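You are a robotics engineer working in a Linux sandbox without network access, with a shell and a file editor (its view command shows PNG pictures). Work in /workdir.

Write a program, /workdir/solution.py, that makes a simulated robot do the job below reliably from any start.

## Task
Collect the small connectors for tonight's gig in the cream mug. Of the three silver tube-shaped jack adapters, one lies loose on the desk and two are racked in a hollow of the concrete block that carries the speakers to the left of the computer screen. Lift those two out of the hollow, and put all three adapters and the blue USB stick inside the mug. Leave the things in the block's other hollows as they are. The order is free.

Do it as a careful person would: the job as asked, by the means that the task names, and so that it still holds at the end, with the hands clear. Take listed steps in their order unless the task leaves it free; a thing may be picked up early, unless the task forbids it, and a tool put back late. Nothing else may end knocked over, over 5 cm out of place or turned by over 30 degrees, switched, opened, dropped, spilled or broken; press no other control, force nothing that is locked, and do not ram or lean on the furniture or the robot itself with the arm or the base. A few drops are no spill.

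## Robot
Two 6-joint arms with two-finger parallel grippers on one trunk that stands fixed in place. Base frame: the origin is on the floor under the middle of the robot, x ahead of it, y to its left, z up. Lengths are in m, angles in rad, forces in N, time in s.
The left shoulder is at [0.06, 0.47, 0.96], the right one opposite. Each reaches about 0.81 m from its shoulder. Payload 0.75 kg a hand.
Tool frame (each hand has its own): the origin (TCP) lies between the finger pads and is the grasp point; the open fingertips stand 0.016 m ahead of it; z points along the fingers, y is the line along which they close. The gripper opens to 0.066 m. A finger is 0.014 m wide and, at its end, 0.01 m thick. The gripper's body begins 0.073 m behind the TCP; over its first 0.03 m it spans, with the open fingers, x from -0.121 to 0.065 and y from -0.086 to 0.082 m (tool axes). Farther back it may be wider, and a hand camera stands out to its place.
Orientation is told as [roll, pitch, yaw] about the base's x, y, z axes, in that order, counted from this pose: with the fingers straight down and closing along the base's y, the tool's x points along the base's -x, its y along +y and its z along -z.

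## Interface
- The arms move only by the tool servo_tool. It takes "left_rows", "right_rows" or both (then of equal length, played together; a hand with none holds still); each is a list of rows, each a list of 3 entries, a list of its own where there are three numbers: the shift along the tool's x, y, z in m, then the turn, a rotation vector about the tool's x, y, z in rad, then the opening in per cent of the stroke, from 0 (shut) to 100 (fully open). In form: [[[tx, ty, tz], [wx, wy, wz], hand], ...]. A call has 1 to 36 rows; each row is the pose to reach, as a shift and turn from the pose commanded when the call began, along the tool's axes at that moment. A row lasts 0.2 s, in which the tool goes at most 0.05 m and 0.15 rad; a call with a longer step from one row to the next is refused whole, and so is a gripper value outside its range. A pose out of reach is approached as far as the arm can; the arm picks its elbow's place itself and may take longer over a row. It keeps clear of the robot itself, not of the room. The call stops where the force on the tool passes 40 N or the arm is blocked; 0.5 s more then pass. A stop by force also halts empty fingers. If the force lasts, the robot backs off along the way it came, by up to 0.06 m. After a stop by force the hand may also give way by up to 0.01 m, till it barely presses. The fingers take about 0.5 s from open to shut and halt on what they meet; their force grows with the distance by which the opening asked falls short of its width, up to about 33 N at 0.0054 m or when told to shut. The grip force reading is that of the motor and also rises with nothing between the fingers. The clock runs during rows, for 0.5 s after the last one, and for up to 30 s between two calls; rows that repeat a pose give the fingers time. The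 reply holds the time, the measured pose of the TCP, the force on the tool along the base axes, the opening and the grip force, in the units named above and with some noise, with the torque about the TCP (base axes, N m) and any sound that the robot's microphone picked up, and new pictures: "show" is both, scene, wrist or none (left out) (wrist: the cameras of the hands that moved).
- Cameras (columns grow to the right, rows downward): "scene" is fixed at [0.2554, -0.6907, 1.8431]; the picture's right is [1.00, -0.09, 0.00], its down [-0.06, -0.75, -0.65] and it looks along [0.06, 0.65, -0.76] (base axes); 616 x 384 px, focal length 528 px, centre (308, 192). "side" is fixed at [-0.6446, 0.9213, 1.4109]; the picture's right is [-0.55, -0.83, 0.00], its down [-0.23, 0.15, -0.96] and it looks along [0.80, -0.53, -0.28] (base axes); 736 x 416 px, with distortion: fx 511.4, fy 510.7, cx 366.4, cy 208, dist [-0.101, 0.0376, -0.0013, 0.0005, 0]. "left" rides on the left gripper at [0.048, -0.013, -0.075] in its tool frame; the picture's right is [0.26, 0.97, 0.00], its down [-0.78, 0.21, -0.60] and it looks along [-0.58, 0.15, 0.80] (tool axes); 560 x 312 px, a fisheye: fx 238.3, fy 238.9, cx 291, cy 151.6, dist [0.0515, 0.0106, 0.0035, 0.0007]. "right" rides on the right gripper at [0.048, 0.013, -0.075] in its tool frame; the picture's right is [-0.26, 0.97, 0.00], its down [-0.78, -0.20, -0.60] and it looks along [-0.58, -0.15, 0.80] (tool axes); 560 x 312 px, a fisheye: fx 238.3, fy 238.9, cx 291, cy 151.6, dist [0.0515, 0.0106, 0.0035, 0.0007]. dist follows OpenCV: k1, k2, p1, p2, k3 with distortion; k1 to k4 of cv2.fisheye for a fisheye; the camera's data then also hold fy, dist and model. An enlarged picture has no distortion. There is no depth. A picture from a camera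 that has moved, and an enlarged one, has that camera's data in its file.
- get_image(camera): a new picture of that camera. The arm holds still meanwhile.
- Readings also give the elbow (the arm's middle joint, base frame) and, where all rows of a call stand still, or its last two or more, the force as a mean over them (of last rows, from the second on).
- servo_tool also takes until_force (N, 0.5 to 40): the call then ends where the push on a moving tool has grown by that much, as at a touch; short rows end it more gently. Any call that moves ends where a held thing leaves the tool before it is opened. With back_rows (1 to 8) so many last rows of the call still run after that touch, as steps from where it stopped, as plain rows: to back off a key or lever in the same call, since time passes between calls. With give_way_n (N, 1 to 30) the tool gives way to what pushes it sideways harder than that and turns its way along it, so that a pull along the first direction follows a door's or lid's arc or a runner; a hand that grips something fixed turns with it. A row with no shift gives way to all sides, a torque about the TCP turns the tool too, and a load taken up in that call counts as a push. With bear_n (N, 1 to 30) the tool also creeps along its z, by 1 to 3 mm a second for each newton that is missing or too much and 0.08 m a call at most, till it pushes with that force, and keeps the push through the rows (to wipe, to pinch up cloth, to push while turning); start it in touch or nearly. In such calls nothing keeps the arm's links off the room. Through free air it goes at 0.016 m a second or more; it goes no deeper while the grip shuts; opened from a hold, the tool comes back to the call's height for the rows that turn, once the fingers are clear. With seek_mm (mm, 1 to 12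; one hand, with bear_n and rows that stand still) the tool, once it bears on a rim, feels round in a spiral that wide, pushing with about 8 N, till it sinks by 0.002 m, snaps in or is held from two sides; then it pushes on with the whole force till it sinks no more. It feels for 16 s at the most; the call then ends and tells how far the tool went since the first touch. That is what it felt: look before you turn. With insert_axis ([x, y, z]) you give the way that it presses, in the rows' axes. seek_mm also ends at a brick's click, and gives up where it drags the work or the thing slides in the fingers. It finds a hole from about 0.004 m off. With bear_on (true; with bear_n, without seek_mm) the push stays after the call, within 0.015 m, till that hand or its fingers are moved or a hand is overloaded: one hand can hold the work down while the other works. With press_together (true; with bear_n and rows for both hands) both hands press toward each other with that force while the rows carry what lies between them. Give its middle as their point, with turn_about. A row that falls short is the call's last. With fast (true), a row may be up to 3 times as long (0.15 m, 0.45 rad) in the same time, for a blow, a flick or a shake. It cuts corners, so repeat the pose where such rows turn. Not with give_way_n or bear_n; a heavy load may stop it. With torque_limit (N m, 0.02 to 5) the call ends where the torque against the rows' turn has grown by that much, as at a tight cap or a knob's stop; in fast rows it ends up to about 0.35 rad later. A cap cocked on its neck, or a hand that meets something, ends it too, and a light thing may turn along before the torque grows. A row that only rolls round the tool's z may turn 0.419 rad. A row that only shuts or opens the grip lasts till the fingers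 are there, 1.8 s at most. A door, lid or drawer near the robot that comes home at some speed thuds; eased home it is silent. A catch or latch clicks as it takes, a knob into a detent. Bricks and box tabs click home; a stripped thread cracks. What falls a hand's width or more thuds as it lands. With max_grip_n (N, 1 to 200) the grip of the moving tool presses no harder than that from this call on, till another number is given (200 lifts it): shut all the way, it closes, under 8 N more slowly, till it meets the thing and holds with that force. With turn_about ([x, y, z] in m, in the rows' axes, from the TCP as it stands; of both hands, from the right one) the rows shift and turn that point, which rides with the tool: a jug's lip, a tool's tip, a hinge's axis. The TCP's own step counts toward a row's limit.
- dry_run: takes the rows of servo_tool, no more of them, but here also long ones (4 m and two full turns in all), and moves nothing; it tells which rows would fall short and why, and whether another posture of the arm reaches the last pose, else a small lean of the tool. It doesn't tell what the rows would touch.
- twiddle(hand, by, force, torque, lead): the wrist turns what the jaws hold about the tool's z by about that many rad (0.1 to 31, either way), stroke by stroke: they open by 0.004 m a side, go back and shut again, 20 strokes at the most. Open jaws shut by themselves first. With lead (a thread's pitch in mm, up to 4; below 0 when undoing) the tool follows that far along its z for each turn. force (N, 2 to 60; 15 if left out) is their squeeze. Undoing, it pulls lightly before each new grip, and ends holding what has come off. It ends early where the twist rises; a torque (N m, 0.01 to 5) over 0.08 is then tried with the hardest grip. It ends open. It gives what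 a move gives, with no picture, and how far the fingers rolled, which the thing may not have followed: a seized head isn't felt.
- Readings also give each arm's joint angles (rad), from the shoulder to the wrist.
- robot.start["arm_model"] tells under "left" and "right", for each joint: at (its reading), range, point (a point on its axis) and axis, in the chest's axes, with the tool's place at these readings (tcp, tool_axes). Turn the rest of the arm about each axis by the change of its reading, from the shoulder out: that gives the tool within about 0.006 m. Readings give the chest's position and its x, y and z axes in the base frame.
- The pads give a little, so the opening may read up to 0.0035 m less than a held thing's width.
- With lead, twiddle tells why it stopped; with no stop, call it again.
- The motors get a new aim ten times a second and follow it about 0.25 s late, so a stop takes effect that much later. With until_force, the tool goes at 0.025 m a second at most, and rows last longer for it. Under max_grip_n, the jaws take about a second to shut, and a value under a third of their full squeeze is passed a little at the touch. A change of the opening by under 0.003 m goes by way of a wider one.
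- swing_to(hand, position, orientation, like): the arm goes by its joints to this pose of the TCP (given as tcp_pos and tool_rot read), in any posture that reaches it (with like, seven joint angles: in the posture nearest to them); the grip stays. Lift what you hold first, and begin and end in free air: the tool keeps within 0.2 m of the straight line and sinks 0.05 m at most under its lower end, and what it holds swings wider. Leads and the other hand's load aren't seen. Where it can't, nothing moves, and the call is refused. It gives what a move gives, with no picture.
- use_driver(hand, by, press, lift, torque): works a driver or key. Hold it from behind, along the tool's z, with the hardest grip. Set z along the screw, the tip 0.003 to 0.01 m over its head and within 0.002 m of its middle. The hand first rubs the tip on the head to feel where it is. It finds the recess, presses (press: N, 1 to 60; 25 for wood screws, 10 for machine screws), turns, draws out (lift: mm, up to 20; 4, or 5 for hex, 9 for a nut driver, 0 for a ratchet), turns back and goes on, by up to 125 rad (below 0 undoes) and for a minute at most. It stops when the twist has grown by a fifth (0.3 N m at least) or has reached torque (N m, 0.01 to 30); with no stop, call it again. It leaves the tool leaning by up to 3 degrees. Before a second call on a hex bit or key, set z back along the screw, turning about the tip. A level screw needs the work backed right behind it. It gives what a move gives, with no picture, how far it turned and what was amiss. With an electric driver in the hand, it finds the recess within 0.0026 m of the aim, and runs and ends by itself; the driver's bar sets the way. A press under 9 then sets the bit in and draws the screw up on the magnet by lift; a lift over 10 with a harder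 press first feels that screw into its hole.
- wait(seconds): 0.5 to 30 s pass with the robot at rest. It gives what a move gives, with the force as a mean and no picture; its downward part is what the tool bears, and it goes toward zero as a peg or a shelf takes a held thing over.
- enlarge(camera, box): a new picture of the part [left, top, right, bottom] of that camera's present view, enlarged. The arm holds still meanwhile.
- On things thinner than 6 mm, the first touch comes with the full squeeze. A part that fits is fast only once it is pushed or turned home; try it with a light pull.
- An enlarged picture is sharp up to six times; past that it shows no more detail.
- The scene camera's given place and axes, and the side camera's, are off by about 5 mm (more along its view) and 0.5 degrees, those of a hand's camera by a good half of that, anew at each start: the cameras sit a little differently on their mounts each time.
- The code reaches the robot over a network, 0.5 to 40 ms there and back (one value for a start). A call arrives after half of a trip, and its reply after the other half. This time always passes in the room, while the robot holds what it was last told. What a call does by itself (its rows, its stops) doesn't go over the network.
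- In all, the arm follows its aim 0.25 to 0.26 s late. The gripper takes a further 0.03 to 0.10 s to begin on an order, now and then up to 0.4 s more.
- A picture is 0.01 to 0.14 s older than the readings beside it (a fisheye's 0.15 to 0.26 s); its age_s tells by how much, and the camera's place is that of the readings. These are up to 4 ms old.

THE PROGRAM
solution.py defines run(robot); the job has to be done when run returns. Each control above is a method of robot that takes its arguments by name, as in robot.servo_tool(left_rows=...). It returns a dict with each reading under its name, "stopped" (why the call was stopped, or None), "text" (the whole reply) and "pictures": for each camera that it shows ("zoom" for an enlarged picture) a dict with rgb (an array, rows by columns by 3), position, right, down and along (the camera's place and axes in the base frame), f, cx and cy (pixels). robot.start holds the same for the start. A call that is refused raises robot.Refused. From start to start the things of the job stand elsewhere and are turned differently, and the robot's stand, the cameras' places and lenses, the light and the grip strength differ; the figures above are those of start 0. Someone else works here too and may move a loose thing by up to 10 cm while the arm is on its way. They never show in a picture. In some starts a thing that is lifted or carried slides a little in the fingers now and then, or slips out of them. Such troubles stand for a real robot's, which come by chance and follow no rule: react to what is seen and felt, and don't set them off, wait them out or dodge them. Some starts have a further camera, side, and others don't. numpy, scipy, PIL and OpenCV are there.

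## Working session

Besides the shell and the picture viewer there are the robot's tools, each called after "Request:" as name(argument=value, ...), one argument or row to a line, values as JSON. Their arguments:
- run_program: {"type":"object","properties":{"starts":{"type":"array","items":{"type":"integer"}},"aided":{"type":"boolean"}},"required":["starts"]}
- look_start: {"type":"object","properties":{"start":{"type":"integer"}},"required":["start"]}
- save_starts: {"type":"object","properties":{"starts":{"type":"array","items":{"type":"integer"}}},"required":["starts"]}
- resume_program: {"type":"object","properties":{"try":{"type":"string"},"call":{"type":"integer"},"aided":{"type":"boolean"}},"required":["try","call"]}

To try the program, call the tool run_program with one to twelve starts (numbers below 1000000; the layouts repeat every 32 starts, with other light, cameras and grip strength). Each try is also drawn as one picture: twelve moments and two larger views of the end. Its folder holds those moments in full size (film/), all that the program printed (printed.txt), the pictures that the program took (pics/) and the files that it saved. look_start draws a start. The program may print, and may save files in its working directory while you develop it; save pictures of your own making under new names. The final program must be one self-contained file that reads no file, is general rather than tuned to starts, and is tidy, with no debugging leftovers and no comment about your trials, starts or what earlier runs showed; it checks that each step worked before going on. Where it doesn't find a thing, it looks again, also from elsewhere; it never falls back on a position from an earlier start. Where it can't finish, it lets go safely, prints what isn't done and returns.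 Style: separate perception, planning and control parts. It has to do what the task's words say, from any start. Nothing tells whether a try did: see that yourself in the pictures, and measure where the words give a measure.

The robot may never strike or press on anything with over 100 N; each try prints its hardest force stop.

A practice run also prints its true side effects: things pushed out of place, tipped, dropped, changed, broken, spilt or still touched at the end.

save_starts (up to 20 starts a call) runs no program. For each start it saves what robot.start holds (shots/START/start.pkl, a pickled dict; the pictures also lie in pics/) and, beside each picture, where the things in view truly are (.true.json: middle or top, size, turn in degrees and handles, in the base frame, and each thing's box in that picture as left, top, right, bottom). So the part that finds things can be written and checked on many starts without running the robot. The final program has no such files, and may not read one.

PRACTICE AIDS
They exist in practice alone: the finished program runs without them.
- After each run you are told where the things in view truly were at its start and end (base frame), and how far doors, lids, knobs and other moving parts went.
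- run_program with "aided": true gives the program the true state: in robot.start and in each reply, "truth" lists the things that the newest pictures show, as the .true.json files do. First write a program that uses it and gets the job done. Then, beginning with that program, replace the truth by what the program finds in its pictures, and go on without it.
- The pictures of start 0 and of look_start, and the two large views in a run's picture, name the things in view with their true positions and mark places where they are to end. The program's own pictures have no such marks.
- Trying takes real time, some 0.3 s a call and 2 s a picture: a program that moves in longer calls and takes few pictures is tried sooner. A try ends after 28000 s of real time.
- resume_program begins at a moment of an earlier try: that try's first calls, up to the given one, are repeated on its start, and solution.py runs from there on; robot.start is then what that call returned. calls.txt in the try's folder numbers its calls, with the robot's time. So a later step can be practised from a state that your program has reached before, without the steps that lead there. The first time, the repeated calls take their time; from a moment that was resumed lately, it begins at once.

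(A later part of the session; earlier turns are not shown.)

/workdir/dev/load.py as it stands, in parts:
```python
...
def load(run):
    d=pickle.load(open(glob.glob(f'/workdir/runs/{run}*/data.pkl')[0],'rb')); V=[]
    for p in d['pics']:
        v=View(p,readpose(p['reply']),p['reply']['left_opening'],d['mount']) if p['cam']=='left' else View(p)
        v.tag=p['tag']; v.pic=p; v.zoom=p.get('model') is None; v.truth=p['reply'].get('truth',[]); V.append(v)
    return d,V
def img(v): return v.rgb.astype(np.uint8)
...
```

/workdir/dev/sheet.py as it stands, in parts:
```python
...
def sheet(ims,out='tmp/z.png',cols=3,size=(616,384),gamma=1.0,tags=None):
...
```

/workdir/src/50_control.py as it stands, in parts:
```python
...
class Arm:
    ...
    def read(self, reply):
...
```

```bash
cd /workdir; cat src/00* src/20_camera.py src/25_block.py
```

```text
# =============================================================================
# Perception
# =============================================================================

class View:
    """A picture with its camera. Hand pictures also know the hand's pose and opening."""

    def __init__(self, picture, hand=None, opening=None, mount=np.eye(4)):
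        self.rgb = np.asarray(picture["rgb"], np.float32)
        self.smooth = cv2.GaussianBlur(self.rgb, (0, 0), 0.7)
        axes = np.column_stack([picture[name] for name in ("right", "down", "along")])
        self.camera = pose(picture["position"], axes) @ mount
        self.focal = np.array([picture["f"], picture.get("fy", picture["f"])])
        self.centre = np.array([picture["cx"], picture["cy"]]) - 0.5
        self.model, self.dist = picture.get("model"), picture.get("dist")
        self.size = np.array(self.rgb.shape[1::-1])
        self.hand, self.opening = hand, opening

    def pixels(self, points):
        x, y, z = np.moveaxis((points - self.camera[:3, 3]) @ self.camera[:3, :3], -1, 0)
        if self.model == "fisheye":
            radius = np.hypot(x, y) + 1e-12
            angle = np.minimum(np.arctan2(radius, z), 1.5)
            scale = angle * np.polyval(np.r_[self.dist[::-1], 1], angle ** 2) / radius
            a, b = x * scale, y * scale
        else:
            a, b = x / np.maximum(z, 1e-4), y / np.maximum(z, 1e-4)
            if self.model == "radial":
                k1, k2, p1, p2, k3 = self.dist
                r2 = np.minimum(a * a + b * b, 1.5)
                scale = np.polyval([k3, k2, k1, 1], r2)
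                a, b = (a * scale + 2 * p1 * a * b + p2 * (r2 + 2 * a * a),
                        b * scale + 2 * p2 * a * b + p1 * (r2 + 2 * b * b))
        return np.stack([a, b], -1) * self.focal + self.centre

    def colours(self, pixels, image=None):
        flat = pixels.reshape(-1, pixels.shape[-2], 2).astype(np.float32)
        image = self.smooth if image is None else image
        values = cv2.remap(image, flat, None, cv2.INTER_LINEAR, borderMode=cv2.BORDER_REPLICATE)
        return values.reshape(pixels.shape[:-1] + image.shape[2:])

    def inside(self, pixels):
        fits = ((pixels > 2) & (pixels < self.size - 3)).all(-1)
        if self.model == "fisheye":
            fits &= np.linalg.norm((pixels - self.centre) / self.focal, axis=-1) < 1.12
        return fits

    def finger_mask(self):
        mask = np.zeros(self.rgb.shape[:2], np.uint8)
        if self.hand is not None:
            for finger in (1, -1):
                points = finger_points(self.opening, finger)
                wedge, root = points[points[:, 2] > -0.04], points[points[:, 2] < -0.03]
                for part in (wedge, root):
                    corners = np.clip(self.pixels(place(self.hand, part)), -3e4, 3e4).astype(np.int32)
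                    cv2.fillConvexPoly(mask, cv2.convexHull(corners), 255)
            mask = cv2.dilate(mask, np.ones((5, 5), np.uint8))
        return mask

    def shows(self, pixels):
        """Which pixels are in the picture and not behind the fingers."""
        return self.inside(pixels) & (self.colours(pixels, self.finger_mask) == 0)


def normals_of(curves):
    tangent = unit(np.concatenate([np.gradient(curve, axis=-2) for curve in curves], -2) + 1e-12)
    return np.stack([tangent[..., 1], -tangent[..., 0]], -1)


def colour_step(before, after):
    """The strength of an edge of any colour, from 0 to 1."""
    change = np.linalg.norm(after - before, axis=-1)
    return change / (change + 12 + 0.1 * np.linalg.norm(after + before, axis=-1))


def rising_step(before, after):
    """The strength of an edge from dark to bright, from 0 to 1."""
    change = np.maximum((after - before).sum(-1), 0)
    return change / (change + 20 + 0.1 * (after + before).sum(-1))


def find_edges(view, curves, reach, step, masked):
    """The strongest edge across each point of the curves: place, normal and weight."""
    points, normals = np.vstack(curves), normals_of(curves)
    offsets = np.arange(-reach - 1, reach + 1.01, 0.25)
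    profile = view.colours(points[:, None] + offsets[:, None] * normals[:, None])
    before, after, offsets = profile[:, :-8], profile[:, 8:], offsets[4:-4]
    strength = step(before, after)
    change = np.linalg.norm(after - before, axis=-1) * (strength > 0)
    peaks = np.zeros_like(change, bool)
    peaks[:, 1:-1] = (change[:, 1:-1] >= change[:, :-2]) & (change[:, 1:-1] > change[:, 2:])
    merit = peaks * strength * (1 - 0.4 * (offsets / reach) ** 2)
    found = points + offsets[merit.argmax(1), None] * normals
    seen = view.shows(found) if masked else view.inside(found)
    return found, normals, np.minimum(merit.max(1) / 0.4, 1) * seen, seen


def fit_outline(views, outline, spread, reaches, step=colour_step, start=None, masked=True):
    """Fit parameters so that outline(view, parameters), curves in pixels, lies on edges.

    spread is how far each parameter is expected to be from zero; reaches are the
    search distances of the rounds, as angles. Gives the parameters and the share of
    the visible outline that lies on an edge.
    """
    spread = np.asarray(spread, float)
    values = np.zeros(len(spread)) if start is None else np.array(start, float)

    def points_at(parameters):
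        return np.vstack([curve for view in views for curve in outline(view, parameters)])

    for reach in reaches:
        parts = [find_edges(view, outline(view, values), max(1.5, reach * view.focal[0]), step, masked)
                 for view in views]
        found, normals, weight, seen = (np.concatenate(column) for column in zip(*parts))
        slack = np.concatenate([np.full(len(part[0]), max(0.5, reach * view.focal[0] / 3))
                                for view, part in zip(views, parts)])
        here = points_at(values)
        miss = ((found - here) * normals).sum(1) / slack
        slope = np.column_stack([((points_at(values + 1e-3 * change) - here) * normals).sum(1) * 1e3 / slack
                                 for change in np.diag(spread)])
        move = np.zeros(len(spread))
        for _ in range(6):
            trust = 0.25 * weight / (1 + (miss - slope @ move) ** 2) ** 2
            move = np.linalg.solve((slope.T * trust) @ slope + np.eye(len(spread)),
                                   slope.T @ (trust * miss) - values / spread)
        values = values + move * spread
    agrees = weight * (np.abs(miss - slope @ move) < 1.5)
    return values, agrees.sum() / max(seen.sum(), 0.25 * len(seen))


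def edge_support(view, curves, gap=1.0, step=colour_step, masked=True):
    """The mean edge strength along curves, which may hold many guesses at once."""
    points, normals = np.concatenate(curves, -2), normals_of(curves)
    seen = view.shows(points) if masked else view.inside(points)
    strength = step(view.colours(points - gap * normals), view.colours(points + gap * normals))
    return (strength * seen).sum(-1) / np.maximum(seen.sum(-1), 0.6 * seen.shape[-1])


# --- the hand camera's mount -------------------------------------------------

def finger_outline(opening):
    """The edges of the fingers that the hand camera sees against the background."""
    curves = []
    for finger in (1, -1):
        curves.append(finger_edge(span(0.002, 0.04, 0.002), opening, finger, True, True))
        if opening > 0.015:
            curves.append(finger_edge(span(0.002, 0.05, 0.002), opening, finger, False, False))
        if opening > 0.03 or finger > 0:
            corners = [finger_edge([0], opening, finger, side, False)[0] for side in (True, False)]
            curves.append(np.linspace(*corners, 8)[1:-1])
    return curves


def find_mount(views):
    """How the hand camera really sits, from the fingers: a correction and its merit."""
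    def outline(view, change):
        undo = view.camera @ inverse(nudge(change)) @ inverse(view.camera)
        play = change[6] * (view.opening - STROKE / 2) / STROKE + change[7]
        return [view.pixels(place(undo @ view.hand, curve)) for curve in finger_outline(view.opening + play)]

    shifts = lattice(*[span(-0.009, 0.009, 0.001)] * 3)
    support = sum(edge_support(view, [view.pixels(place(view.hand, curve) - (shifts @ view.camera[:3, :3].T)[:, None])
                                      for curve in finger_outline(view.opening)], 0.006 * view.focal[0], masked=False)
                  for view in views)
    best = shifts[np.argmax(support)]
    change, merit = fit_outline(views, outline, [0.004] * 3 + [0.005] * 3 + [0.0005] * 2,
                                (0.02, 0.012, 0.012, 0.008, 0.006, 0.006), start=np.r_[best, np.zeros(5)], masked=False)
    return nudge(change), merit


# --- the block ---------------------------------------------------------------

MOUTHS = [hollow_outline(*hollow) for hollow in HOLLOWS]


def fit_block(view, guess, leeway=0.008):
    """The block's pose as this picture shows it, and the merit of the fit."""
    sight = place(inverse(guess), view.camera[:3, 3])
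    cell = max(0.0015, leeway / 15)
    shifts = lattice([0], span(-leeway, leeway, cell), span(-leeway, leeway, cell))
    gap = max(cell * view.focal[0] / np.linalg.norm(sight), 1.5)
    trials = []
    for nearer, roll in lattice((-0.5, 0, 0.5), (-2, 0, 2)) * leeway if leeway > 0.01 else [(0, 0)]:
        trial = guess @ pose(nearer * unit(sight), turn(roll * X))
        curves = [view.pixels(place(trial, mouth[::2] + shifts[:, None])) for mouth in MOUTHS]
        support = edge_support(view, curves, gap, rising_step)
        trials.append((support.max(), trial @ pose(shifts[support.argmax()])))
    guess = max(trials, key=lambda pair: pair[0])[1]

    def outline(view, change):
        return [view.pixels(place(guess @ nudge(change), mouth)) for mouth in MOUTHS]

    change, merit = fit_outline([view], outline, [leeway] * 3 + [3 * leeway] * 3,
                                (0.03, 0.03, 0.02, 0.014, 0.01, 0.007, 0.005, 0.004), rising_step)
    return guess @ nudge(change), merit


def find_block(view):
    """Search a picture for an upright face with the block's three hollows."""
    cell = 0.004
    across, up = span(*BLOCK_SIDES, cell), span(BLOCK_FOOT, BLOCK_TOP, cell)
    face = lattice([0], across, up)
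    template = (in_hollow(face) < 0).reshape(len(across), len(up)).astype(np.float32)
    sideways, heights = span(-0.7, 0.7, cell), span(0.85, 1.2, cell)
    brightness, guesses = np.log(view.smooth.sum(-1) + 40), []
    for heading, distance in itertools.product(span(-30, 60, 10) * DEG, 0.2 * 1.05 ** np.arange(28)):
        plane = level_pose(view.camera[:3, 3] * [1, 1, 0], heading) @ pose(distance * X)
        pixels = view.pixels(place(plane, lattice([0], sideways, heights))).reshape(len(sideways), -1, 2)
        match = cv2.matchTemplate(view.colours(pixels, brightness), template, cv2.TM_CCOEFF_NORMED)
        seen = cv2.matchTemplate(view.shows(pixels).astype(np.float32), 0 * template + 1, cv2.TM_CCORR)
        match[seen < 0.8 * template.size] = 0
        i, j = np.unravel_index(match.argmax(), match.shape)
        guess = plane @ pose([0, sideways[i] - across[0], heights[j] - up[0]])
        if np.linalg.norm(guess[:3, 3] - SHOULDER["left"]) < 0.85:
            guesses.append((match.max(), guess))
    guesses.sort(key=lambda pair: -pair[0])
    return max((fit_block(view, guess, 0.02) for _, guess in guesses[:4]), key=lambda fit: fit[1], default=(None, 0))


def resting_height(across, hollow):
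    """The height of an adapter's axis where it lies in a hollow."""
    middle, half_width = HOLLOWS[hollow]
    free = HOLLOW_FILLET - AXIS_HEIGHT
    up_the_wall = np.clip(np.abs(across - middle) - half_width + HOLLOW_FILLET, 0, free)
    return HOLLOW_FILLET - np.sqrt(free ** 2 - up_the_wall ** 2)


FACE_RIM = ring(BARREL_RADIUS, -130 * DEG, 130 * DEG)
FACE_SOCKET = ring(SOCKET_RADIUS, count=12)


def find_barrel_faces(view, block, hollow):
    """The blunt ends of adapters in a hollow: (merit, middle in the block's frame), best first."""
    middle, half_width = HOLLOWS[hollow]
    places = lattice(span(-0.018, 0.135, 0.003), middle + span(-0.032, 0.032, 0.0004), span(-0.0006, 0.0006, 0.0006))
    places[:, 2] += resting_height(places[:, 1], hollow)

    def curves(centres):
        return [view.pixels(place(block, centres[..., None, :] + shape)) for shape in (FACE_RIM, FACE_SOCKET)]

    gap = 0.0004 * view.focal[0] / np.linalg.norm(block[:3, 3] - view.camera[:3, 3])
    rim, socket = curves(places)
    merit = 0.75 * edge_support(view, [rim], gap, rising_step) + 0.25 * edge_support(view, [socket], gap)
    middles, radii = socket.mean(1), np.linalg.norm(rim[:, 0] - socket.mean(1), axis=1)
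    faces = []
    for _ in range(3):
        best = merit.argmax()
        change, _ = fit_outline([view], lambda _, change: curves(places[best] + change)[:1], [0.01, 0.002, 0.0004],
                                (0.005, 0.003, 0.002), rising_step)
        faces.append((merit[best], places[best] + change))
        merit[np.linalg.norm(middles - middles[best], axis=1) < 1.2 * radii[best]] = 0
    return facescat: 'src/00*': No such file or directory
```

```bash
cd /workdir; cat src/30_desk.py src/40_planning.py src/50_control.py dev/dbg.py
```

```text
# --- the things on the desk --------------------------------------------------

def top_view(view, middle, reach, cell):
    """The picture laid on a level plane: the places, their colours and which of them it shows."""
    steps = span(-reach, reach, cell)
    places = (middle + lattice(steps, steps, [0])).reshape(len(steps), -1, 3)
    pixels = view.pixels(places)
    return places, view.colours(pixels), view.shows(pixels)


def coolness(colours):
    """Blue against red. The wood of the desk is the warmest thing, in light and in shade."""
    return np.log((colours[..., 2] + 10) / (colours[..., 0] + 10))


def ramp(values, low, high):
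    return np.clip((values - low) / (high - low), 0, 1).astype(np.float32)


def mean_under(kernel, values, seen, least=0.6):
    """The mean of the seen values under a kernel; it sinks where too few are seen."""
    kernel = (kernel / kernel.sum()).astype(np.float32)
    sums = cv2.filter2D(np.dstack([values * seen, seen]).astype(np.float32), -1, kernel, borderType=cv2.BORDER_CONSTANT)
    return sums[..., 0] / np.maximum(sums[..., 1], least)


def narrow_parts(image, width):
    """What rises above its surroundings in an image and is less than so many cells wide."""
    size = int(width / 2) * 2 + 1
    return image - cv2.morphologyEx(image, cv2.MORPH_OPEN, np.ones((size, size), np.uint8))


def creaminess(colours, wood):
    return ramp(coolness(colours) - wood, 0.25, 0.6) * ramp(colours[..., 1], 90, 190) * (colours[..., 0] > colours[..., 2])


def connector_looks(shape, colours, seen, cell):
    """For each cell of a top view, how like a body, a plug and the bare desk it looks."""
    cool = coolness(colours)
    wood = np.percentile(cool[seen], 10)
    smooth = cv2.GaussianBlur(np.where(seen, cool, 2), (0, 0), 0.001 / cell)
    ground = smooth - narrow_parts(smooth, 0.026 / cell)
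    blue, odd = ramp(cool - wood, 1.2, 1.6), ramp(cool - ground, 0.1, 0.35)
    bare = 1 - np.maximum(odd, ramp(ground - wood, 0.45, 0.7))
    if shape.blue:
        dark = ramp(narrow_parts(-np.log(colours[..., 1] + 10), 0.04 / cell), 0.3, 0.7)
        return blue, (odd + dark) / 2 * (1 - blue), bare
    other = np.maximum(blue, ramp(cool - wood, 0.4, 0.7) * ramp(colours[..., 1], 170, 210))
    other = cv2.dilate(other - narrow_parts(other, 0.004 / cell), np.ones((int(0.004 / cell) | 1,) * 2, np.uint8))
    return odd * (1 - other), odd * (1 - other), bare


def find_connectors(view, shape, around, reach, cell, headings=span(0, 350, 10) * DEG, count=1):
    """Connectors that lie within reach of a point of the desk: (merit, connector), best first."""
    margin = 0.036
    places, colours, seen = top_view(view, around + shape.height / 2 * Z, reach + margin, cell)
    if seen.mean() < 0.05:
        return []
    body_look, plug_look, bare = connector_looks(shape, colours, seen, cell)
    steps = span(-margin, margin, cell)
    offsets = lattice(steps, steps, [0]).reshape(len(steps), -1, 3)
    merits = []
    for heading in headings:
        local = offsets @ turn(heading * Z) + shape.length / 2 * X
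        body, plug = (box_distance(local, *box) for box in shape.parts())
        outside = np.minimum(body, plug)
        thick, thin = mean_under(body < 0, body_look, seen), mean_under(plug < 0, plug_look, seen)
        fill = 0.85 * thick + 0.15 * thin if shape.blue else np.sqrt(np.maximum(thick * thin, 0))
        merits.append(fill + mean_under((outside > 0.002) & (outside < 0.008), bare, seen) - 1)
    merit, best_heading = np.max(merits, 0), np.argmax(merits, 0)
    merit[np.abs(places - around)[..., :2].max(-1) > reach] = -1
    found = []
    for _ in range(count):
        best = np.unravel_index(merit.argmax(), merit.shape)
        lying = level_pose(places[best], headings[best_heading[best]]) @ pose(-shape.length / 2 * X)
        found.append((merit[best], Connector(shape, lying)))
        merit[np.linalg.norm(places - places[best], axis=-1) < 0.04] = -1
    return found


def fit_mug(view, guess):
    """The mug's pose from its rim, and the merit of the fit."""
    def outline(view, change):
        rim = pose(place(guess, MUG_HEIGHT * Z)) @ nudge(np.r_[change, 0])
        return [view.pixels(place(rim, edge)) for edge in (circle(MUG_RADIUS), circle(MUG_BORE)[::-1])]

    change, merit = fit_outline([view], outline, [0.008, 0.008, 0.012, 0.04, 0.04],
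                                (0.025, 0.02, 0.014, 0.01, 0.007, 0.005), rising_step)
    return shifted(guess, change[:3]), merit


def find_mug(view, around, reach):
    """The upright mug within reach of a point of the desk, and the merit of the fit."""
    cell, fits = 0.0015, []
    steps = span(-0.048, 0.048, cell)
    radius = np.hypot(*np.meshgrid(steps, steps))
    for rise in (-0.012, 0, 0.012):
        places, colours, seen = top_view(view, around + (MUG_HEIGHT + rise) * Z, reach + 0.048, cell)
        if seen.mean() < 0.05:
            continue
        cream = creaminess(colours, np.percentile(coolness(colours[seen]), 10))
        rim, outside, inside = (mean_under((radius > low) & (radius < high), cream, seen) for low, high in
                                ((MUG_BORE, MUG_RADIUS), (MUG_RADIUS + 0.002, 0.047), (0.026, MUG_BORE - 0.002)))
        score = (rim - 0.5 * (outside + inside)) * (np.abs(places - around)[..., :2].max(-1) <= reach)
        best = np.unravel_index(score.argmax(), score.shape)
        mug, merit = fit_mug(view, pose(places[best] - MUG_HEIGHT * Z))
        fits.append((mug, min(merit, 3 * score[best])))
    return max(fits, key=lambda fit: fit[1], default=(None, 0))


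def with_handle(view, mug):
    """The mug's pose, turned to where the picture shows its handle or cannot show it."""
    body = np.vstack([circle(MUG_RADIUS + 0.002, height) for height in (0, MUG_HEIGHT)])
    covered = np.zeros(view.rgb.shape[:2], np.uint8)
    cv2.fillConvexPoly(covered, cv2.convexHull(view.pixels(place(mug, body)).astype(np.int32)), 255)
    turned = [level_pose(mug[:3, 3], heading) for heading in np.arange(0, 360, 3) * DEG]
    pixels = view.pixels(np.array([place(option, HANDLE_LOOP) for option in turned]))
    seen, colours = view.shows(pixels) & (view.colours(pixels, covered) == 0), view.colours(pixels)
    cream = creaminess(colours, np.percentile(coolness(colours), 10))
    score = np.where(seen, cream, 0.3).mean(1)
    return turned[np.argmax(sum(np.roll(score, shift) for shift in range(-2, 3)))]


# =============================================================================
# Planning
# =============================================================================

def block_clearance(points):
    """The distance of points in the block's frame from the block, near its hollows."""
    inside, before = in_hollow(points), -points[..., 0]
    both = np.hypot(np.maximum(inside, 0), np.maximum(before, 0))
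    return np.where(both > 0, both, np.maximum(inside, before))


# =============================================================================
# Control
# =============================================================================

class Interrupted(Exception):
    """The robot stopped a move before its end."""


class Arm:
    """One arm, steered by its joints so that their sag and friction can be made up for.

    A driven joint stops short of its command by its sag and by its friction band.
    Both come from a model of the load, with a part that is learnt while moving.
    """

    SETTLED = np.array([0.0012, 0.0015, 0.002, 0.004, 0.003, 0.006])
    MOST_LEARNT = np.array([0.02, 0.008])

    def __init__(self, robot, side):
        self.robot, self.side = robot, side
        self.learnt = np.zeros((6, 2))
        self.doubt = np.tile(np.diag([0.005, 0.002]) ** 2, (6, 1, 1))
        self.driven = np.zeros(6)
        self.read(robot.start)
        self.grip = 100.0 * min(self.opening / STROKE, 1.0)
        self.synchronise()

    def read(self, reply):
        angles = reply[self.side + "_tool_rot"]
        self.tool = pose(reply[self.side + "_tcp_pos"], Rotation.from_euler("xyz", angles).as_matrix() @ FINGERS_DOWN)
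        self.joint_readings = reply[self.side + "_joint angles"]
        self.joints = joint_angles(self.tool, self.side)
        if self.joints is None:
            self.joints = np.delete(self.joint_readings, 2)
        self.opening = reply[self.side + "_opening"]
        self.force = np.array(reply[self.side + "_force"])

    def synchronise(self):
        """Command the pose that the hand has, so that the command is known exactly."""
        angles = Rotation.from_matrix(self.tool[:3, :3] @ FINGERS_DOWN).as_euler("xyz")
        self.command = self.tool
        try:
            self.read(self.robot.swing_to(hand=self.side, position=self.tool[:3, 3].tolist(),
                                          orientation=angles.tolist(), like=list(self.joint_readings)))
        except self.robot.Refused:
            pass

    def command_for(self, joints, driven):
        """The pose to command so that joints driven one way (or 0: at rest) come to these angles."""
        _, wrist, tool = arm_points(joints, self.side)
        lever = np.hypot(*((wrist + tool[:3, 3]) / 2 - SHOULDER[self.side])[:2])
        sag = self.learnt[:, 0] + [0, 0.008 - 0.068 * lever, -0.006, 0, 0, 0]
        band = self.learnt[:, 1] + [0.002, 0.003 + 0.033 * lever, 0.006, 0.003, 0.003, 0.002]
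        return tool_pose(joints + sag + driven * band, self.side)

    def learn(self, short, distance):
        """Update each driven joint's sag and band from how far it fell short (a Kalman step)."""
        self.doubt[:, 0, 0] += (0.0005 + 0.015 * min(distance, 0.5)) ** 2
        for joint in np.flatnonzero(self.driven):
            effect = np.array([1, self.driven[joint]])
            gain = self.doubt[joint] @ effect / (effect @ self.doubt[joint] @ effect + 0.002 ** 2)
            self.learnt[joint] = np.clip(self.learnt[joint] + gain * short[joint], -self.MOST_LEARNT, self.MOST_LEARNT)
            self.doubt[joint] += np.diag([0, 0.0003 ** 2]) - np.outer(gain, effect @ self.doubt[joint])

    def send(self, commands, **options):
        """Play tool poses as rows."""
        for first in range(0, len(commands), 36):
            part = commands[first:first + 36]
            steps = [inverse(self.command) @ command for command in part]
            rows = [[step[:3, 3].tolist(), turn_vector(step[:3, :3]).tolist(), self.grip] for step in steps]
            reply = self.robot.servo_tool(**{self.side + "_rows": rows}, **options)
            self.command = part[-1]
            self.read(reply)
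            if reply["stopped"] or "out of reach" in reply["text"]:
                self.driven = np.zeros(6)
                self.command = self.tool
                raise Interrupted(reply["stopped"] or "out of reach")

    def follow(self, path, free=True, **options):
        """Drive through joint angles.

        A free move, one without a touch, is learnt from and ends with the joints eased
        into the middle of their friction bands, where they do not creep.
        """
        start = reached = self.joints
        commands = [self.command]
        for joints in path:
            change = joints - reached
            self.driven = np.where(np.abs(change) > self.SETTLED, np.sign(change), self.driven)
            if len(commands) == 1:
                commands.append(self.command_for(start, self.driven))
            reached = np.where(change * self.driven > 0, joints, reached)
            commands.append(self.command_for(reached, self.driven))
        commands += [commands[-1]] * 2
        if free:
            commands.append(self.command_for(reached, 0))
        self.send(in_rows(commands), **options)
        if free:
            self.learn(reached - self.joints, np.abs(reached - start).max())
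            self.driven = np.zeros(6)

    def settle(self, target, within=0.0007, tries=5):
        goal = self.solve(target)
        for _ in range(tries):
            miss = inverse(self.tool) @ target
            if np.linalg.norm(place(miss, TIP) - TIP) < within and np.linalg.norm(turn_vector(miss[:3, :3])) < 20 * within:
                return
            self.follow([goal])

    def solve(self, target):
        joints = joint_angles(target, self.side)
        if joints is None:
            raise Interrupted("out of reach")
        return joints

    def travel(self, *targets, within=0.004):
        """Go through poses by the joints."""
        path, last = [], self.joints
        for target in targets:
            goal = self.solve(target)
            path += list(joint_line(last, goal, self.side))
            last = goal
        self.follow(path)
        self.settle(targets[-1], within, tries=2)

    def move(self, target, speed=0.04, within=0.0007, free=True, **options):
        """Go to a pose in a straight line."""
        self.follow([self.solve(step) for step in straight_line(self.tool, target, speed * ROW_TIME)], free, **options)
        if free:
            self.settle(target, within)

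    def set_opening(self, opening):
        self.grip = float(np.clip(100 * opening / STROKE, 0, 100))
        self.send([self.command] * 3)


ROW_TIME = 0.2


def straight_line(start, end, step, angle_step=None):
    """Poses from just after start up to end."""
    shift, twist = end[:3, 3] - start[:3, 3], turn_vector(start[:3, :3].T @ end[:3, :3])
    count = int(max(np.linalg.norm(shift) / step, np.linalg.norm(twist) / (angle_step or 4 * step))) + 1
    return [pose(start[:3, 3] + share * shift, start[:3, :3] @ turn(share * twist))
            for share in np.linspace(0, 1, count + 1)[1:]]


def joint_line(start, end, side="left"):
    """Joint angles from just after start up to end."""
    count = int(np.abs(end - start) @ [0.5, 0.4, 0.35, 0.2, 0.2, 0.15] / 0.055) + 1
    return np.linspace(start, end, count + 1)[1:]


def in_rows(poses):
    """The poses after the first, with more between them where a step is too long for one row."""
    return [step for start, end in zip(poses, poses[1:]) for step in straight_line(start, end, 0.045, 0.14)]


class Eyes:
    """The left hand's camera and the fixed cameras."""

    def __init__(self, robot, arm):
        self.robot, self.arm = robot, arm
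        self.mount = np.eye(4)
        self.wide = None

    def hand_view(self, reply, name):
        return View(reply["pictures"][name], self.arm.tool, self.arm.opening, self.mount)

    def look(self):
        view = self.hand_view(self.robot.get_image(camera="left"), "left")
        self.wide = view
        return view

    def look_closely(self, points):
        """An enlarged picture of the hand camera round these points."""
        pixels = self.wide.pixels(place(self.wide.hand @ inverse(self.arm.tool), points))
        box = enlarge_box(pixels, self.wide.size, square=True)
        return self.hand_view(self.robot.enlarge(camera="left", box=box), "zoom")


def enlarge_box(pixels, size, square):
    half = np.ptp(pixels, axis=0) / 2
    shape = np.ones(2) if square else size / size[0]
    half = shape * np.clip((half / shape).max(), size[0] / 12, (size / shape).min() / 2)
    middle = np.clip((pixels.min(0) + pixels.max(0)) / 2, half, size - half)
    return [int(edge) for edge in np.r_[middle - half, middle + half]]


import pickle
np.set_printoptions(precision=4,suppress=True,linewidth=170)
def six(T): return np.r_[T[:3,3]*1e3,turn_vector(T[:3,:3])/DEG].round(1)
class Spy:
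    """records pictures and replies"""
    def __init__(s,robot):
        s.r=robot; s.start=robot.start; s.Refused=robot.Refused; s.pics=[]; s.log=[]; s.tag=""; s.rd={}; s.truth={}; s.last=robot.start; s.note(robot.start)
    def note(s,r):
        s.now=r.get('truth',[])
        for t in s.now:
            if t['name']=='mug': s.mug=t['centre']
    def __getattr__(s,name):
        f=getattr(s.r,name)
        def g(**k):
            r=f(**k); s.last=r; s.note(r); rest={a:b for a,b in r.items() if a not in('pictures','text')}
            if 'truth' in rest: rest['truth']=[t for t in rest['truth'] if t['name'] in('jack adapter','usb stick','mug','concrete block')]
            s.log.append((name,s.tag,rest))
            if "left_tcp_pos" in rest or not hasattr(s,"rd"): s.rd=rest
            if r.get('stopped'): print('  stop:',len(s.log),r['stopped'])
            for c,p in (r.get('pictures') or {}).items(): s.pics.append(dict(p,tag=s.tag,cam=k.get('camera',c),reply=dict(s.rd,**rest),call=len(s.log)))
            return r
        return g
    def save(s,**k): pickle.dump(dict(pics=s.pics,log=s.log,**k),open('data.pkl','wb'))
def things(r,name): return [t for t in r['truth'] if t['name']==name]
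def true_offset(st):
    for t in st['truth']:
        c=np.array(t['centre'])
        if t['name']=='usb stick': return (c-[.496,.07,.804]).round(2)
        if t['name']=='jack adapter' and t['yaw']==-58: return (c-[.592,.283,1]).round(2)
        if t['name']=='jack adapter' and t['yaw']==-90: return (c-[.424,.13,.806]).round(2)
def trueblock(c): return level_pose(np.array([.743,.219,.994])+c+turn(28*DEG*Z)@[-.13,.1069,0],28*DEG)
STATE=None
class Lab:
    def __init__(s,robot):
        s.robot=robot=Spy(robot); s.L=L=Arm(robot,'left'); s.E=E=Eyes(robot,L)
        s.cmds=[]; send=L.send
        def spy(c,**k):
            try: send(c,**k)
            finally: s.cmds.append((joint_angles(c[-1]),L.joints,L.driven.copy()))
        L.send=spy
        if STATE:
            s.c,s.B,E.mount,L.learnt=(np.array(STATE[k]) for k in('offset','B','mount','learnt')); L.grip=STATE['grip']; s.B0=trueblock(s.c); return
        s.c=true_offset(robot.start); s.B0=trueblock(s.c)
        Arm(robot,'right').travel(pose([.2,-.55,1.15],FINGERS_DOWN),within=.05)
        L.travel(pose([.3,.55,1.1],pointing(55*DEG,28*DEG))); robot.tag='cal'
        tips=lambda:place(L.tool,TIP+lattice((-.015,.015),(-.04,.04),(0,-.015)))
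        V=[E.look(),E.look_closely(tips())]; L.set_opening(.022); V.append(E.look_closely(tips()*.6+.4*place(L.tool,TIP))); E.mount,m=find_mount(V); print('mount',six(E.mount),m); robot.tag=''
        L.travel(pose([.33,.25,1.08],pointing(10*DEG,25*DEG))); s.B,m=find_block(E.look())
        s.go([-.13,0,.05],25,travel=True); s.see(leeway=.03); s.go([-.05,0,.02],20); s.see(leeway=.02)
    def T(s,heel,dip,yaw=0,roll=0): return pose(heel,pointing(yaw*DEG,dip*DEG,roll*DEG))@pose(-HEEL)
    def go(s,heel,dip,yaw=0,roll=0,travel=False,**k):
        T=s.B@s.T(heel,dip,yaw,roll)
        s.L.travel(T) if travel else s.L.move(T,**k)
    def see(s,tag='',zoom=False,leeway=.008,must=True):
        s.robot.tag=tag; v=s.E.look(); B,m=fit_block(v,s.B,leeway)
        if m<.6 and must: B,m=fit_block(v,s.B,.025)
        if m>.6: s.B=B
        s.H=H=inverse(s.B)@v.hand
        if tag: print(len(s.robot.log),tag,'heel',(place(H,HEEL)*1e3).round(1),'dip',round(np.arcsin(-H[2,2])/DEG,1),'m',round(m,2),'op',round(s.L.opening*1e3,1),'F',s.L.force.round(),s.show())
        assert m>.6 or not must,('merit',m)
        if zoom: s.E.look_closely(place(s.B,MOUTHS[0]*1.2))
        return v
    def servo(s,heel,dip,yaw=0,roll=0,n=2,**k):
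        for i in range(n): s.go(heel,dip,yaw,roll,**k); s.see()
    def show(s):
        return ' '.join('[%.0f %.0f %.0f y%d t%d]'%(*place(inverse(s.B0),t['centre'])*1e3,t['yaw']+62,t['tilt']) for t in s.robot.now if t['name'] in('jack adapter','usb stick') and t['centre'][2]>.95)
    def faces(s):
        o=[]
        for t in s.robot.now:
            if t['name']=='jack adapter' and t['centre'][2]>.95:
                a=np.radians(t['yaw']+90); o.append(np.r_[place(inverse(s.B0),np.array(t['centre'])-.024*np.array([np.cos(a),np.sin(a),0])),t['yaw']+62,t['tilt']])
        return sorted(o,key=lambda f:f[1])
    def outside(s,tag,w=.1):
        s.robot.tag=tag
        for cam in ('side','scene'):
            v=View(s.robot.start['pictures'][cam]) if cam in s.robot.start['pictures'] else None
            if v: s.robot.enlarge(camera=cam,box=enlarge_box(v.pixels(place(s.B,lattice((-w,.03),(-.05,.05),(-.05,.05)))),v.size,False))
    def held(s,tag):
        s.robot.tag=tag; s.E.look_closely(place(s.L.tool,TIP+lattice((-.02,.025),(-.015,.015),(-.01,.045))))
    def mark(s):
        s.L.send([s.L.command]); print('MARK',len(s.robot.log))
        s.marks[len(s.robot.log)]=dict(offset=s.c.tolist(),B=s.B.tolist(),mount=s.E.mount.tolist(),learnt=s.L.learnt.tolist(),grip=s.L.grip)
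    marks={}
    def save(s): s.robot.save(mount=s.E.mount,offset=s.c,cmds=s.cmds,marks=s.marks)
def run(robot):
    x=Lab(robot); L=x.L
    try: main(x,L)
    finally: x.save()
def aim(tip,point,opening,dips,yaws=span(-14,8,1)):
    P=np.vstack([finger_points(opening,f) for f in(1,-1)])-point
    G=lattice(dips,yaws); R=np.array([pointing(y*DEG,d*DEG) for d,y in G])
    c=block_clearance(np.einsum('nij,pj->npi',R,P)+tip).min(1); k=np.argmax(np.minimum(c,.003)-1e-5*abs(G[:,1])+2e-5*G[:,0])
    return pose(tip,R[k])@pose(-point),G[k],c[k]
```

```bash
cd /workdir; for f in dev/e7.py dev/e8.py dev/e9.py dev/e10.py dev/load.py dev/mock.py dev/state.sh; do echo "## $f"; cat $f; done; ls tmp | head -50; ls runs; cat runs/017*/printed.txt | cut -c1-200
```

```text
## dev/e7.py
def main(x,L):
    x.see('start'); F=x.faces(); f=F[1]
    if f[0]<.03:
        L.set_opening(0); x.servo([-.012,f[1],.003],15); x.go([.045,f[1]-.003,.003],14); x.see('pushed',must=False); x.go([-.03,0,.01],15); x.see('back')
    f=F[0]; L.set_opening(.020); x.servo([-.012,f[1],.003],15); x.see('front',True)
    x.servo([f[0]+.007,f[1],.0015],15,n=2); x.see('round',True)
    L.set_opening(0); x.see('shut',True); print('grip',x.robot.rd['left_gripper_force'])
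    x.go([f[0]+.007,f[1]+.003,.008],15); x.see('lifted')
    x.servo([-.03,-.01,.015],5); x.see('out'); x.held('held'); x.outside('held'); x.mark()
    for z in (.035,.042,.049):
        x.go([-.03,-.01,z],0,free=False,speed=.01); x.see('pivot')
    x.go([-.03,-.01,.025],0); x.see('down'); x.held('held'); x.outside('held'); x.mark()
## dev/e8.py
def main(x,L):
    x.see('start')
    x.servo([-.01,-.004,.010],14.3); x.servo([0,-.004,.0053],14.3); x.see('placed')
    L.set_opening(.02); x.see('released'); x.go([-.025,-.004,.005],14); x.see('off',True)
    f=x.faces()[0]; print(f)
    x.servo([-.025,f[1],.001],-18); x.see('front',True)
    x.servo([f[0]+.0085,f[1],.001],-18); x.see('round',True); x.outside('round')
    L.set_opening(0); x.see('shut',True)
    x.go([f[0]+.0085,f[1],.012],-18); x.go([-.03,0,.025],0); x.see('out'); x.held('held'); x.outside('held'); x.mark()
## dev/e9.py
def main(x,L):
    x.see()
    point=HEEL+pointing(0,0).T@[.0412,0,-.0073]
    def face(): return min(x.faces(),key=lambda f:f[2])
    def tipgo(tag,tip,n=1,keep=False,**k):
        if not keep: T,g,c=aim(np.array(tip),point,.0118,span(-15,0,1)); x.Rk=T[:3,:3]
        T=pose(tip,x.Rk)@pose(-point)
        for i in range(n): L.move(x.B@T,**k); x.see(tag*(i==n-1),must=False)
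        if tag: print('   tip',(place(x.H,point)*1e3).round(1))
    P=dict(free=False,speed=.01,keep=True)
    f=face(); a=f[:3]*[1,1,0]
    tipgo('',[.02,a[1],.019])
    tipgo('A over',a+[.015,0,.018],n=2)
    tipgo('pressed',a+[.015,0,.010],**P)
    tipgo('pulled',a+[.005,0,.010],**P)
    tipgo('up',a+[.005,0,.019],keep=True)
    f=face(); a=f[:3]*[1,1,0]
    tipgo('B over',a+[.015,.005,.018],n=2)
    tipgo('pressed',a+[.015,.005,.010],**P)
    tipgo('pulled',a+[.005,.001,.010],**P)
    tipgo('up',a+[.005,.001,.019],keep=True)
    f=face(); a=f[:3]*[1,1,0]
    tipgo('C over',a+[.013,-.012,.018])
    tipgo('beside',a+[.013,-.012,.007],n=2)
    tipgo('pushed',a+[.008,-.004,.007],**P)
    tipgo('up',a+[.008,-.004,.019],keep=True)
    x.go([-.03,0,.025],0); x.see('out'); x.mark()
## dev/e10.py
def run(robot):
    robot=Spy(robot); c=true_offset(robot.start); v=View(robot.start['pictures']['scene'])
    for P in ([.66,-.21,.975],[.68,-.4,.975],[.6,.0,.8]):
        r=robot.enlarge(camera='scene',box=enlarge_box(v.pixels(c+P+lattice((-.1,.1),(-.11,.11),[0])),v.size,False))
        print([(t['name'],t['centre'],t.get('size')) for t in r['truth'] if 'moves' not in t])
    robot.save(mount=np.eye(4),offset=c)
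## dev/load.py
import glob,pickle,sys,time,json
sys.path.insert(0,'/workdir/dev'); from sheet import sheet
for _f in sorted(glob.glob('/workdir/src/*.py')): exec(compile(open(_f).read(),_f,'exec'))
np.set_printoptions(precision=4,suppress=True,linewidth=170)
def oldview(p,mount=np.eye(4)): return View(p,pose(p['tcp'],p['R']),p['open'],mount)
def readpose(r,side='left'): return pose(r[side+'_tcp_pos'],Rotation.from_euler('xyz',r[side+'_tool_rot']).as_matrix()@FINGERS_DOWN)
def six(T): return np.r_[T[:3,3]*1e3,turn_vector(T[:3,:3])/DEG].round(1)
def draw(v,curves,k=2,col=(0,255,0),im=None,gamma=1,r=1):
    if im is None: im=cv2.resize((255*(v.rgb/255)**gamma).astype(np.uint8),None,fx=k,fy=k,interpolation=cv2.INTER_CUBIC)
    for u in np.vstack(curves):
        if np.all(abs(u)<1e4): cv2.circle(im,tuple(np.round((u+.5)*k-.5).astype(int).tolist()),r,col,-1)
    return im
def load(run):
    d=pickle.load(open(glob.glob(f'/workdir/runs/{run}*/data.pkl')[0],'rb')); V=[]
    for p in d['pics']:
        v=View(p,readpose(p['reply']),p['reply']['left_opening'],d['mount']) if p['cam']=='left' else View(p)
        v.tag=p['tag']; v.pic=p; v.zoom=p.get('model') is None; v.truth=p['reply'].get('truth',[]); V.append(v)
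    return d,V
def img(v): return v.rgb.astype(np.uint8)
def trueblock(c): return level_pose(np.array([.743,.219,.994])+c+turn(28*DEG*Z)@[-.13,.1069,0],28*DEG)
def truefaces(truth,B0):
    o=[]
    for t in truth:
        if t['name']=='jack adapter' and t['centre'][2]>.95:
            a=np.radians(t['yaw']+90); o.append(np.r_[place(inverse(B0),np.array(t['centre'])-.024*np.array([np.cos(a),np.sin(a),0]))[:2]*1e3,t['yaw']+62].round(1))
    return o
## dev/mock.py
"""smoke test: kinematic robot with dead bands, pictures are the start's"""
import sys,pickle,json,glob,numpy as np,os
sys.path.insert(0,'/workdir'); sys.dont_write_bytecode=True
import solution as S
from scipy.spatial.transform import Rotation as Ro
class Mock:
    class Refused(Exception): pass
    def __init__(s,n):
        s.start=pickle.load(open(f'/workdir/shots/{n}/start.pkl','rb')); s.truth=[]
        for f in glob.glob(f'/workdir/shots/{n}/pics/*.true.json'): s.truth+=json.load(open(f))['things']
        s.start['truth']=s.truth; s.cmd={}; s.q={}; s.g={}; s.n=0
        for h in('left','right'):
            s.cmd[h]=S.pose(s.start[h+'_tcp_pos'],Ro.from_euler('xyz',s.start[h+'_tool_rot']).as_matrix()@S.FINGERS_DOWN); s.q[h]=S.joint_angles(s.cmd[h],h); s.g[h]=.066
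        s.M=S.inverse(s.cmd['left'])@S.View(s.start['pictures']['left']).camera
    def goto(s,h,T):
        q=S.joint_angles(T,h); assert q is not None,'reach'; assert (q>S.JOINT_LOW).all() and (q<S.JOINT_HIGH).all(),('limit',q)
        b=np.array([.002,.016,.006,.003,.004,.002]); s.q[h]=np.clip(s.q[h],q+.004-b,q+.004+b)
    def reply(s):
        s.n+=1; r=dict(stopped=None,text='',pictures={},truth=s.truth,time=s.n)
        for h in s.q:
            T=S.tool_pose(s.q[h],h); r.update({h+'_tcp_pos':T[:3,3].tolist(),h+'_tool_rot':Ro.from_matrix(T[:3,:3]@S.FINGERS_DOWN).as_euler('xyz').tolist(),h+'_opening':s.g[h],h+'_force':[0,0,0],h+'_gripper_force':0,h+'_joint angles':np.insert(s.q[h],2,0).tolist()})
        return r
    def servo_tool(s,**k):
        for h in s.q:
            rows=k.get(h+'_rows')
            if not rows: continue
            assert len(rows)<=36; json.dumps(rows); last=np.eye(4)
            for a,b,g in rows:
                T=S.nudge(np.r_[a,b]); d=S.inverse(last)@T; last=T; assert np.linalg.norm(d[:3,3])<=.05 and np.linalg.norm(S.turn_vector(d[:3,:3]))<=.15 and 0<=g<=100
                s.goto(h,s.cmd[h]@T); s.g[h]=max(g*.00066,.011)
            s.cmd[h]=s.cmd[h]@T
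        return s.reply()
    def swing_to(s,hand,position,orientation,like=None):
        s.cmd[hand]=S.pose(position,Ro.from_euler('xyz',orientation).as_matrix()@S.FINGERS_DOWN); s.goto(hand,s.cmd[hand]); return s.reply()
    def wait(s,seconds): return s.reply()
    def get_image(s,camera,name=None):
        p=dict(s.start['pictures'][camera])
        if camera=='left': C=S.tool_pose(s.q['left'])@s.M; p.update(position=C[:3,3],right=C[:3,0],down=C[:3,1],along=C[:3,2])
        return dict(pictures={name or camera:p},truth=s.truth,stopped=None,text='')
    def enlarge(s,camera,box): json.dumps(box); return s.get_image(camera,'zoom')
if __name__=='__main__':
    os.chdir('/workdir/tmp')
    for n in sys.argv[1:]: m=Mock(int(n)); S.run(m); print('ok',n,m.n)
## dev/state.sh
#!/bin/sh
# state.sh RUN CALL -> dev/state.py
cd /workdir; python3 -c "
import pickle,glob
d=pickle.load(open(glob.glob('runs/$1*/data.pkl')[0],'rb')); print(list(d['marks']))
open('dev/state.py','w').write('STATE=%r\n'%d['marks'][$2])"
a.py
b.py
data.pkl
scene_a.png
scene_b.png
scene_c.png
scene_d.png
t.py
t2.py
z.png
003_start6
004_start6
005_start19
006_start32
006_start48
006_start6
007_start10
007_start14
007_start3
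008_start33
009_start33
010_start33
011_start33
011_start36
011_start40
011_start52
012_start40
013_start33
014_start33
015_start33
016_start33
017_start33
018_start33
019_start32
2 start heel [-31.9   1.9  25.3] dip 0.2 m 0.9 op 12.1 F [ 1. -1.  4.] [71 18 6 y0 t90] [-13 1 23 y0 t109]
13 in heel [-18.6  19.4  28.8] dip 5.2 m 0.92 op 12.1 F [-2.  1. -1.] [71 18 6 y0 t90] [0 20 28 y2 t114]
   tip [20.  18.4 18.3] [5. 0.] 21.1
24 over heel [21.6 16.1 25.9] dip 2.3 m 0.89 op 12.1 F [-9.  6. -2.] [71 18 6 y0 t90] [41 17 27 y6 t111]
   tip [60.6 17.9 17.3] [2. 4.] 3.2
26 pressed heel [22.2 15.5 25.3] dip 4.6 m 0.83 op 12.1 F [ 0. -1. -7.] [71 18 6 y0 t90] [41 17 25 y6 t113]
   tip [60.9 16.9 15.2] [5. 4.] 3.5
28 pulled heel [15.  19.3 24.9] dip 4.6 m 0.92 op 12.1 F [ 17. -15.  -3.] [71 18 6 y0 t90] [34 19 24 y2 t113]
   tip [53.8 18.5 14.8] [5. 0.] 4.8
35 up heel [14.2 18.9 26.6] dip 3.2 m 0.9 op 12.1 F [-6.  4. -2.] [71 18 6 y0 t90] [33 19 26 y2 t112]
   tip [53.1 17.9 17.4] [3. 0.] 3.0
49 behind heel [34.6 15.9 23.1] dip -1.7 m 0.88 op 12.1 F [-9.  5. -3.] [71 18 6 y0 t90] [53 18 24 y8 t107]
   tip [74.  19.3 17.3] [-2.  6.] 3.0
51 hooked heel [37.4 17.3 19. ] dip 1.7 m 0.87 op 12.1 F [ 22. -16.  -6.] [71 19 6 y0 t92] [55 19 19 y6 t110]
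   tip [76.5 19.6 10.9] [2. 5.] 3.1
53 pulled heel [15.1 20.4 22.4] dip 4.4 m 0.91 op 12.1 F [ 18. -13.  -4.] [57 18 6 y2 t90] [34 20 21 y1 t113]
   tip [53.9 19.2 12.4] [5. 0.] 5.8
55 up heel [14.8 18.5 28. ] dip 2.1 m 0.93 op 12.1 F [ 8. -7. -1.] [57 18 6 y2 t90] [34 19 28 y2 t111]
   tip [53.9 18.2 19.6] [2. 1.] 3.3
62 out heel [-29.8  -0.   23.5] dip 0.1 m 0.92 op 12.1 F [ 0. -2. -2.] [57 18 6 y2 t90] [-11 1 24 y1 t109]
MARK 64
```

View /workdir/start0/pics/000_scene.png

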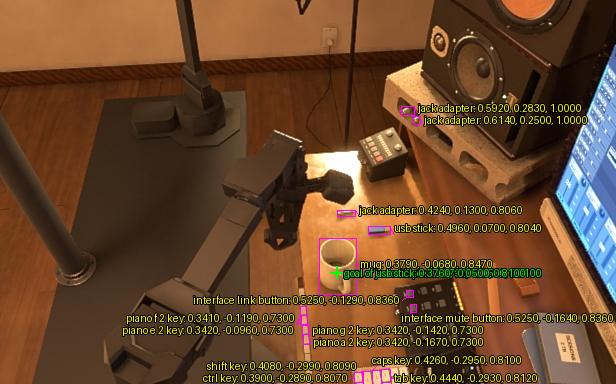

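```bash
cd /workdir; cat dev/e6.py; cat dev/sheet.py; cat > tmp/a.py <<'E'
exec(open('/workdir/dev/load.py').read())
ims=[];tags=[]
for r in ('011_start33','011_start40','011_start52','011_start36'):
    d,V=load(r)
    print(r,[(i,v.tag,v.zoom) for i,v in enumerate(V) if i<12])
    for i in (5,7):
        ims.append(img(V[i])); tags.append(f'{r[4:]} {i}')
sheet(ims,cols=4,size=(380,380),tags=tags)
E
python3 tmp/a.py
```

```text
def run(robot):
    x=Lab(robot); L=x.L
    try: main(x,L)
    finally: x.save()
def main(x,L):
    L.set_opening(0); x.servo([-.02,-.015,.025],20); x.see('ready')
    f=x.faces()[0]
    x.servo([f[0]+.006,f[1],.016],20); x.see('over')
    x.go([f[0]+.006,f[1],.006],20,free=False,speed=.01); x.see('pressed')
    x.go([f[0]+.014,f[1],.006],20,free=False,speed=.01); x.see('pushed in')
    x.go([f[0]+.008,f[1],.006],20,free=False,speed=.01); x.see('dragged out')
    x.go([f[0]+.008,f[1],.02],20); x.go([-.02,0,.02],20); x.see('off')
    f=x.faces()[0]; L.set_opening(.020); x.servo([-.012,f[1]+.001,.003],15); x.see('front',True)
    x.servo([f[0]+.010,f[1]+.001,.0015],15,n=2); x.see('round',True)
    L.set_opening(0); x.see('shut',True); print('grip',x.robot.rd['left_gripper_force'])
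    x.go([f[0]+.010,f[1]+.003,.012],15); x.see('lifted',True)
    x.go([-.06,0,.02],15); x.see('out',True); x.outside('held',.15)
import pickle,cv2,numpy as np,sys
def sheet(ims,out='tmp/z.png',cols=3,size=(616,384),gamma=1.0,tags=None):
    o=[]
    for k,i in enumerate(ims):
        s=min(size[0]/i.shape[1],size[1]/i.shape[0]); j=cv2.resize(i,None,fx=s,fy=s,interpolation=cv2.INTER_CUBIC if s>1 else cv2.INTER_AREA)
        c=np.zeros((size[1],size[0],3),np.uint8); j=j[:size[1],:size[0]]; c[:j.shape[0],:j.shape[1]]=(255*(j/255.)**gamma).astype(np.uint8)
        if tags: cv2.putText(c,str(tags[k]),(3,14),0,.5,(0,255,0),1)
        o.append(c)
    while len(o)%cols: o.append(o[0]*0)
    cv2.imwrite(out,np.vstack([np.hstack(o[i:i+cols]) for i in range(0,len(o),cols)])[:,:,::-1])
if __name__=='__main__':
    d=pickle.load(open(sys.argv[1]+'/data.pkl','rb')); P=d['pics']
    if len(sys.argv)>2: P=[P[i] for i in eval(sys.argv[2])]
    sheet([p['rgb'] for p in P],tags=[p['tag'] for p in P],gamma=.85)
011_start33 [(0, 'survey', False), (1, 'survey', False), (2, 'mid', False), (3, 'mid', True), (4, 'mid2', False), (5, 'mid2', True), (6, 'near', False), (7, 'near', True), (8, 'desk', False), (9, 'desk', True), (10, 'desk', False), (11, 'desk', True)]
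011_start40 [(0, 'survey', False), (1, 'survey', False), (2, 'mid', False), (3, 'mid', True), (4, 'mid2', False), (5, 'mid2', True), (6, 'near', False), (7, 'near', True), (8, 'desk', False), (9, 'desk', True), (10, 'desk', False), (11, 'desk', True)]
011_start52 [(0, 'survey', False), (1, 'survey', False), (2, 'mid', False), (3, 'mid', True), (4, 'mid2', False), (5, 'mid2', True), (6, 'near', False), (7, 'near', True), (8, 'desk', False), (9, 'desk', True), (10, 'desk', False), (11, 'desk', True)]
011_start36 [(0, 'survey', False), (1, 'survey', False), (2, 'mid', False), (3, 'mid', True), (4, 'mid2', False), (5, 'mid2', True), (6, 'near', False), (7, 'near', True), (8, 'desk', False), (9, 'desk', True), (10, 'desk', False), (11, 'desk', True)]
```

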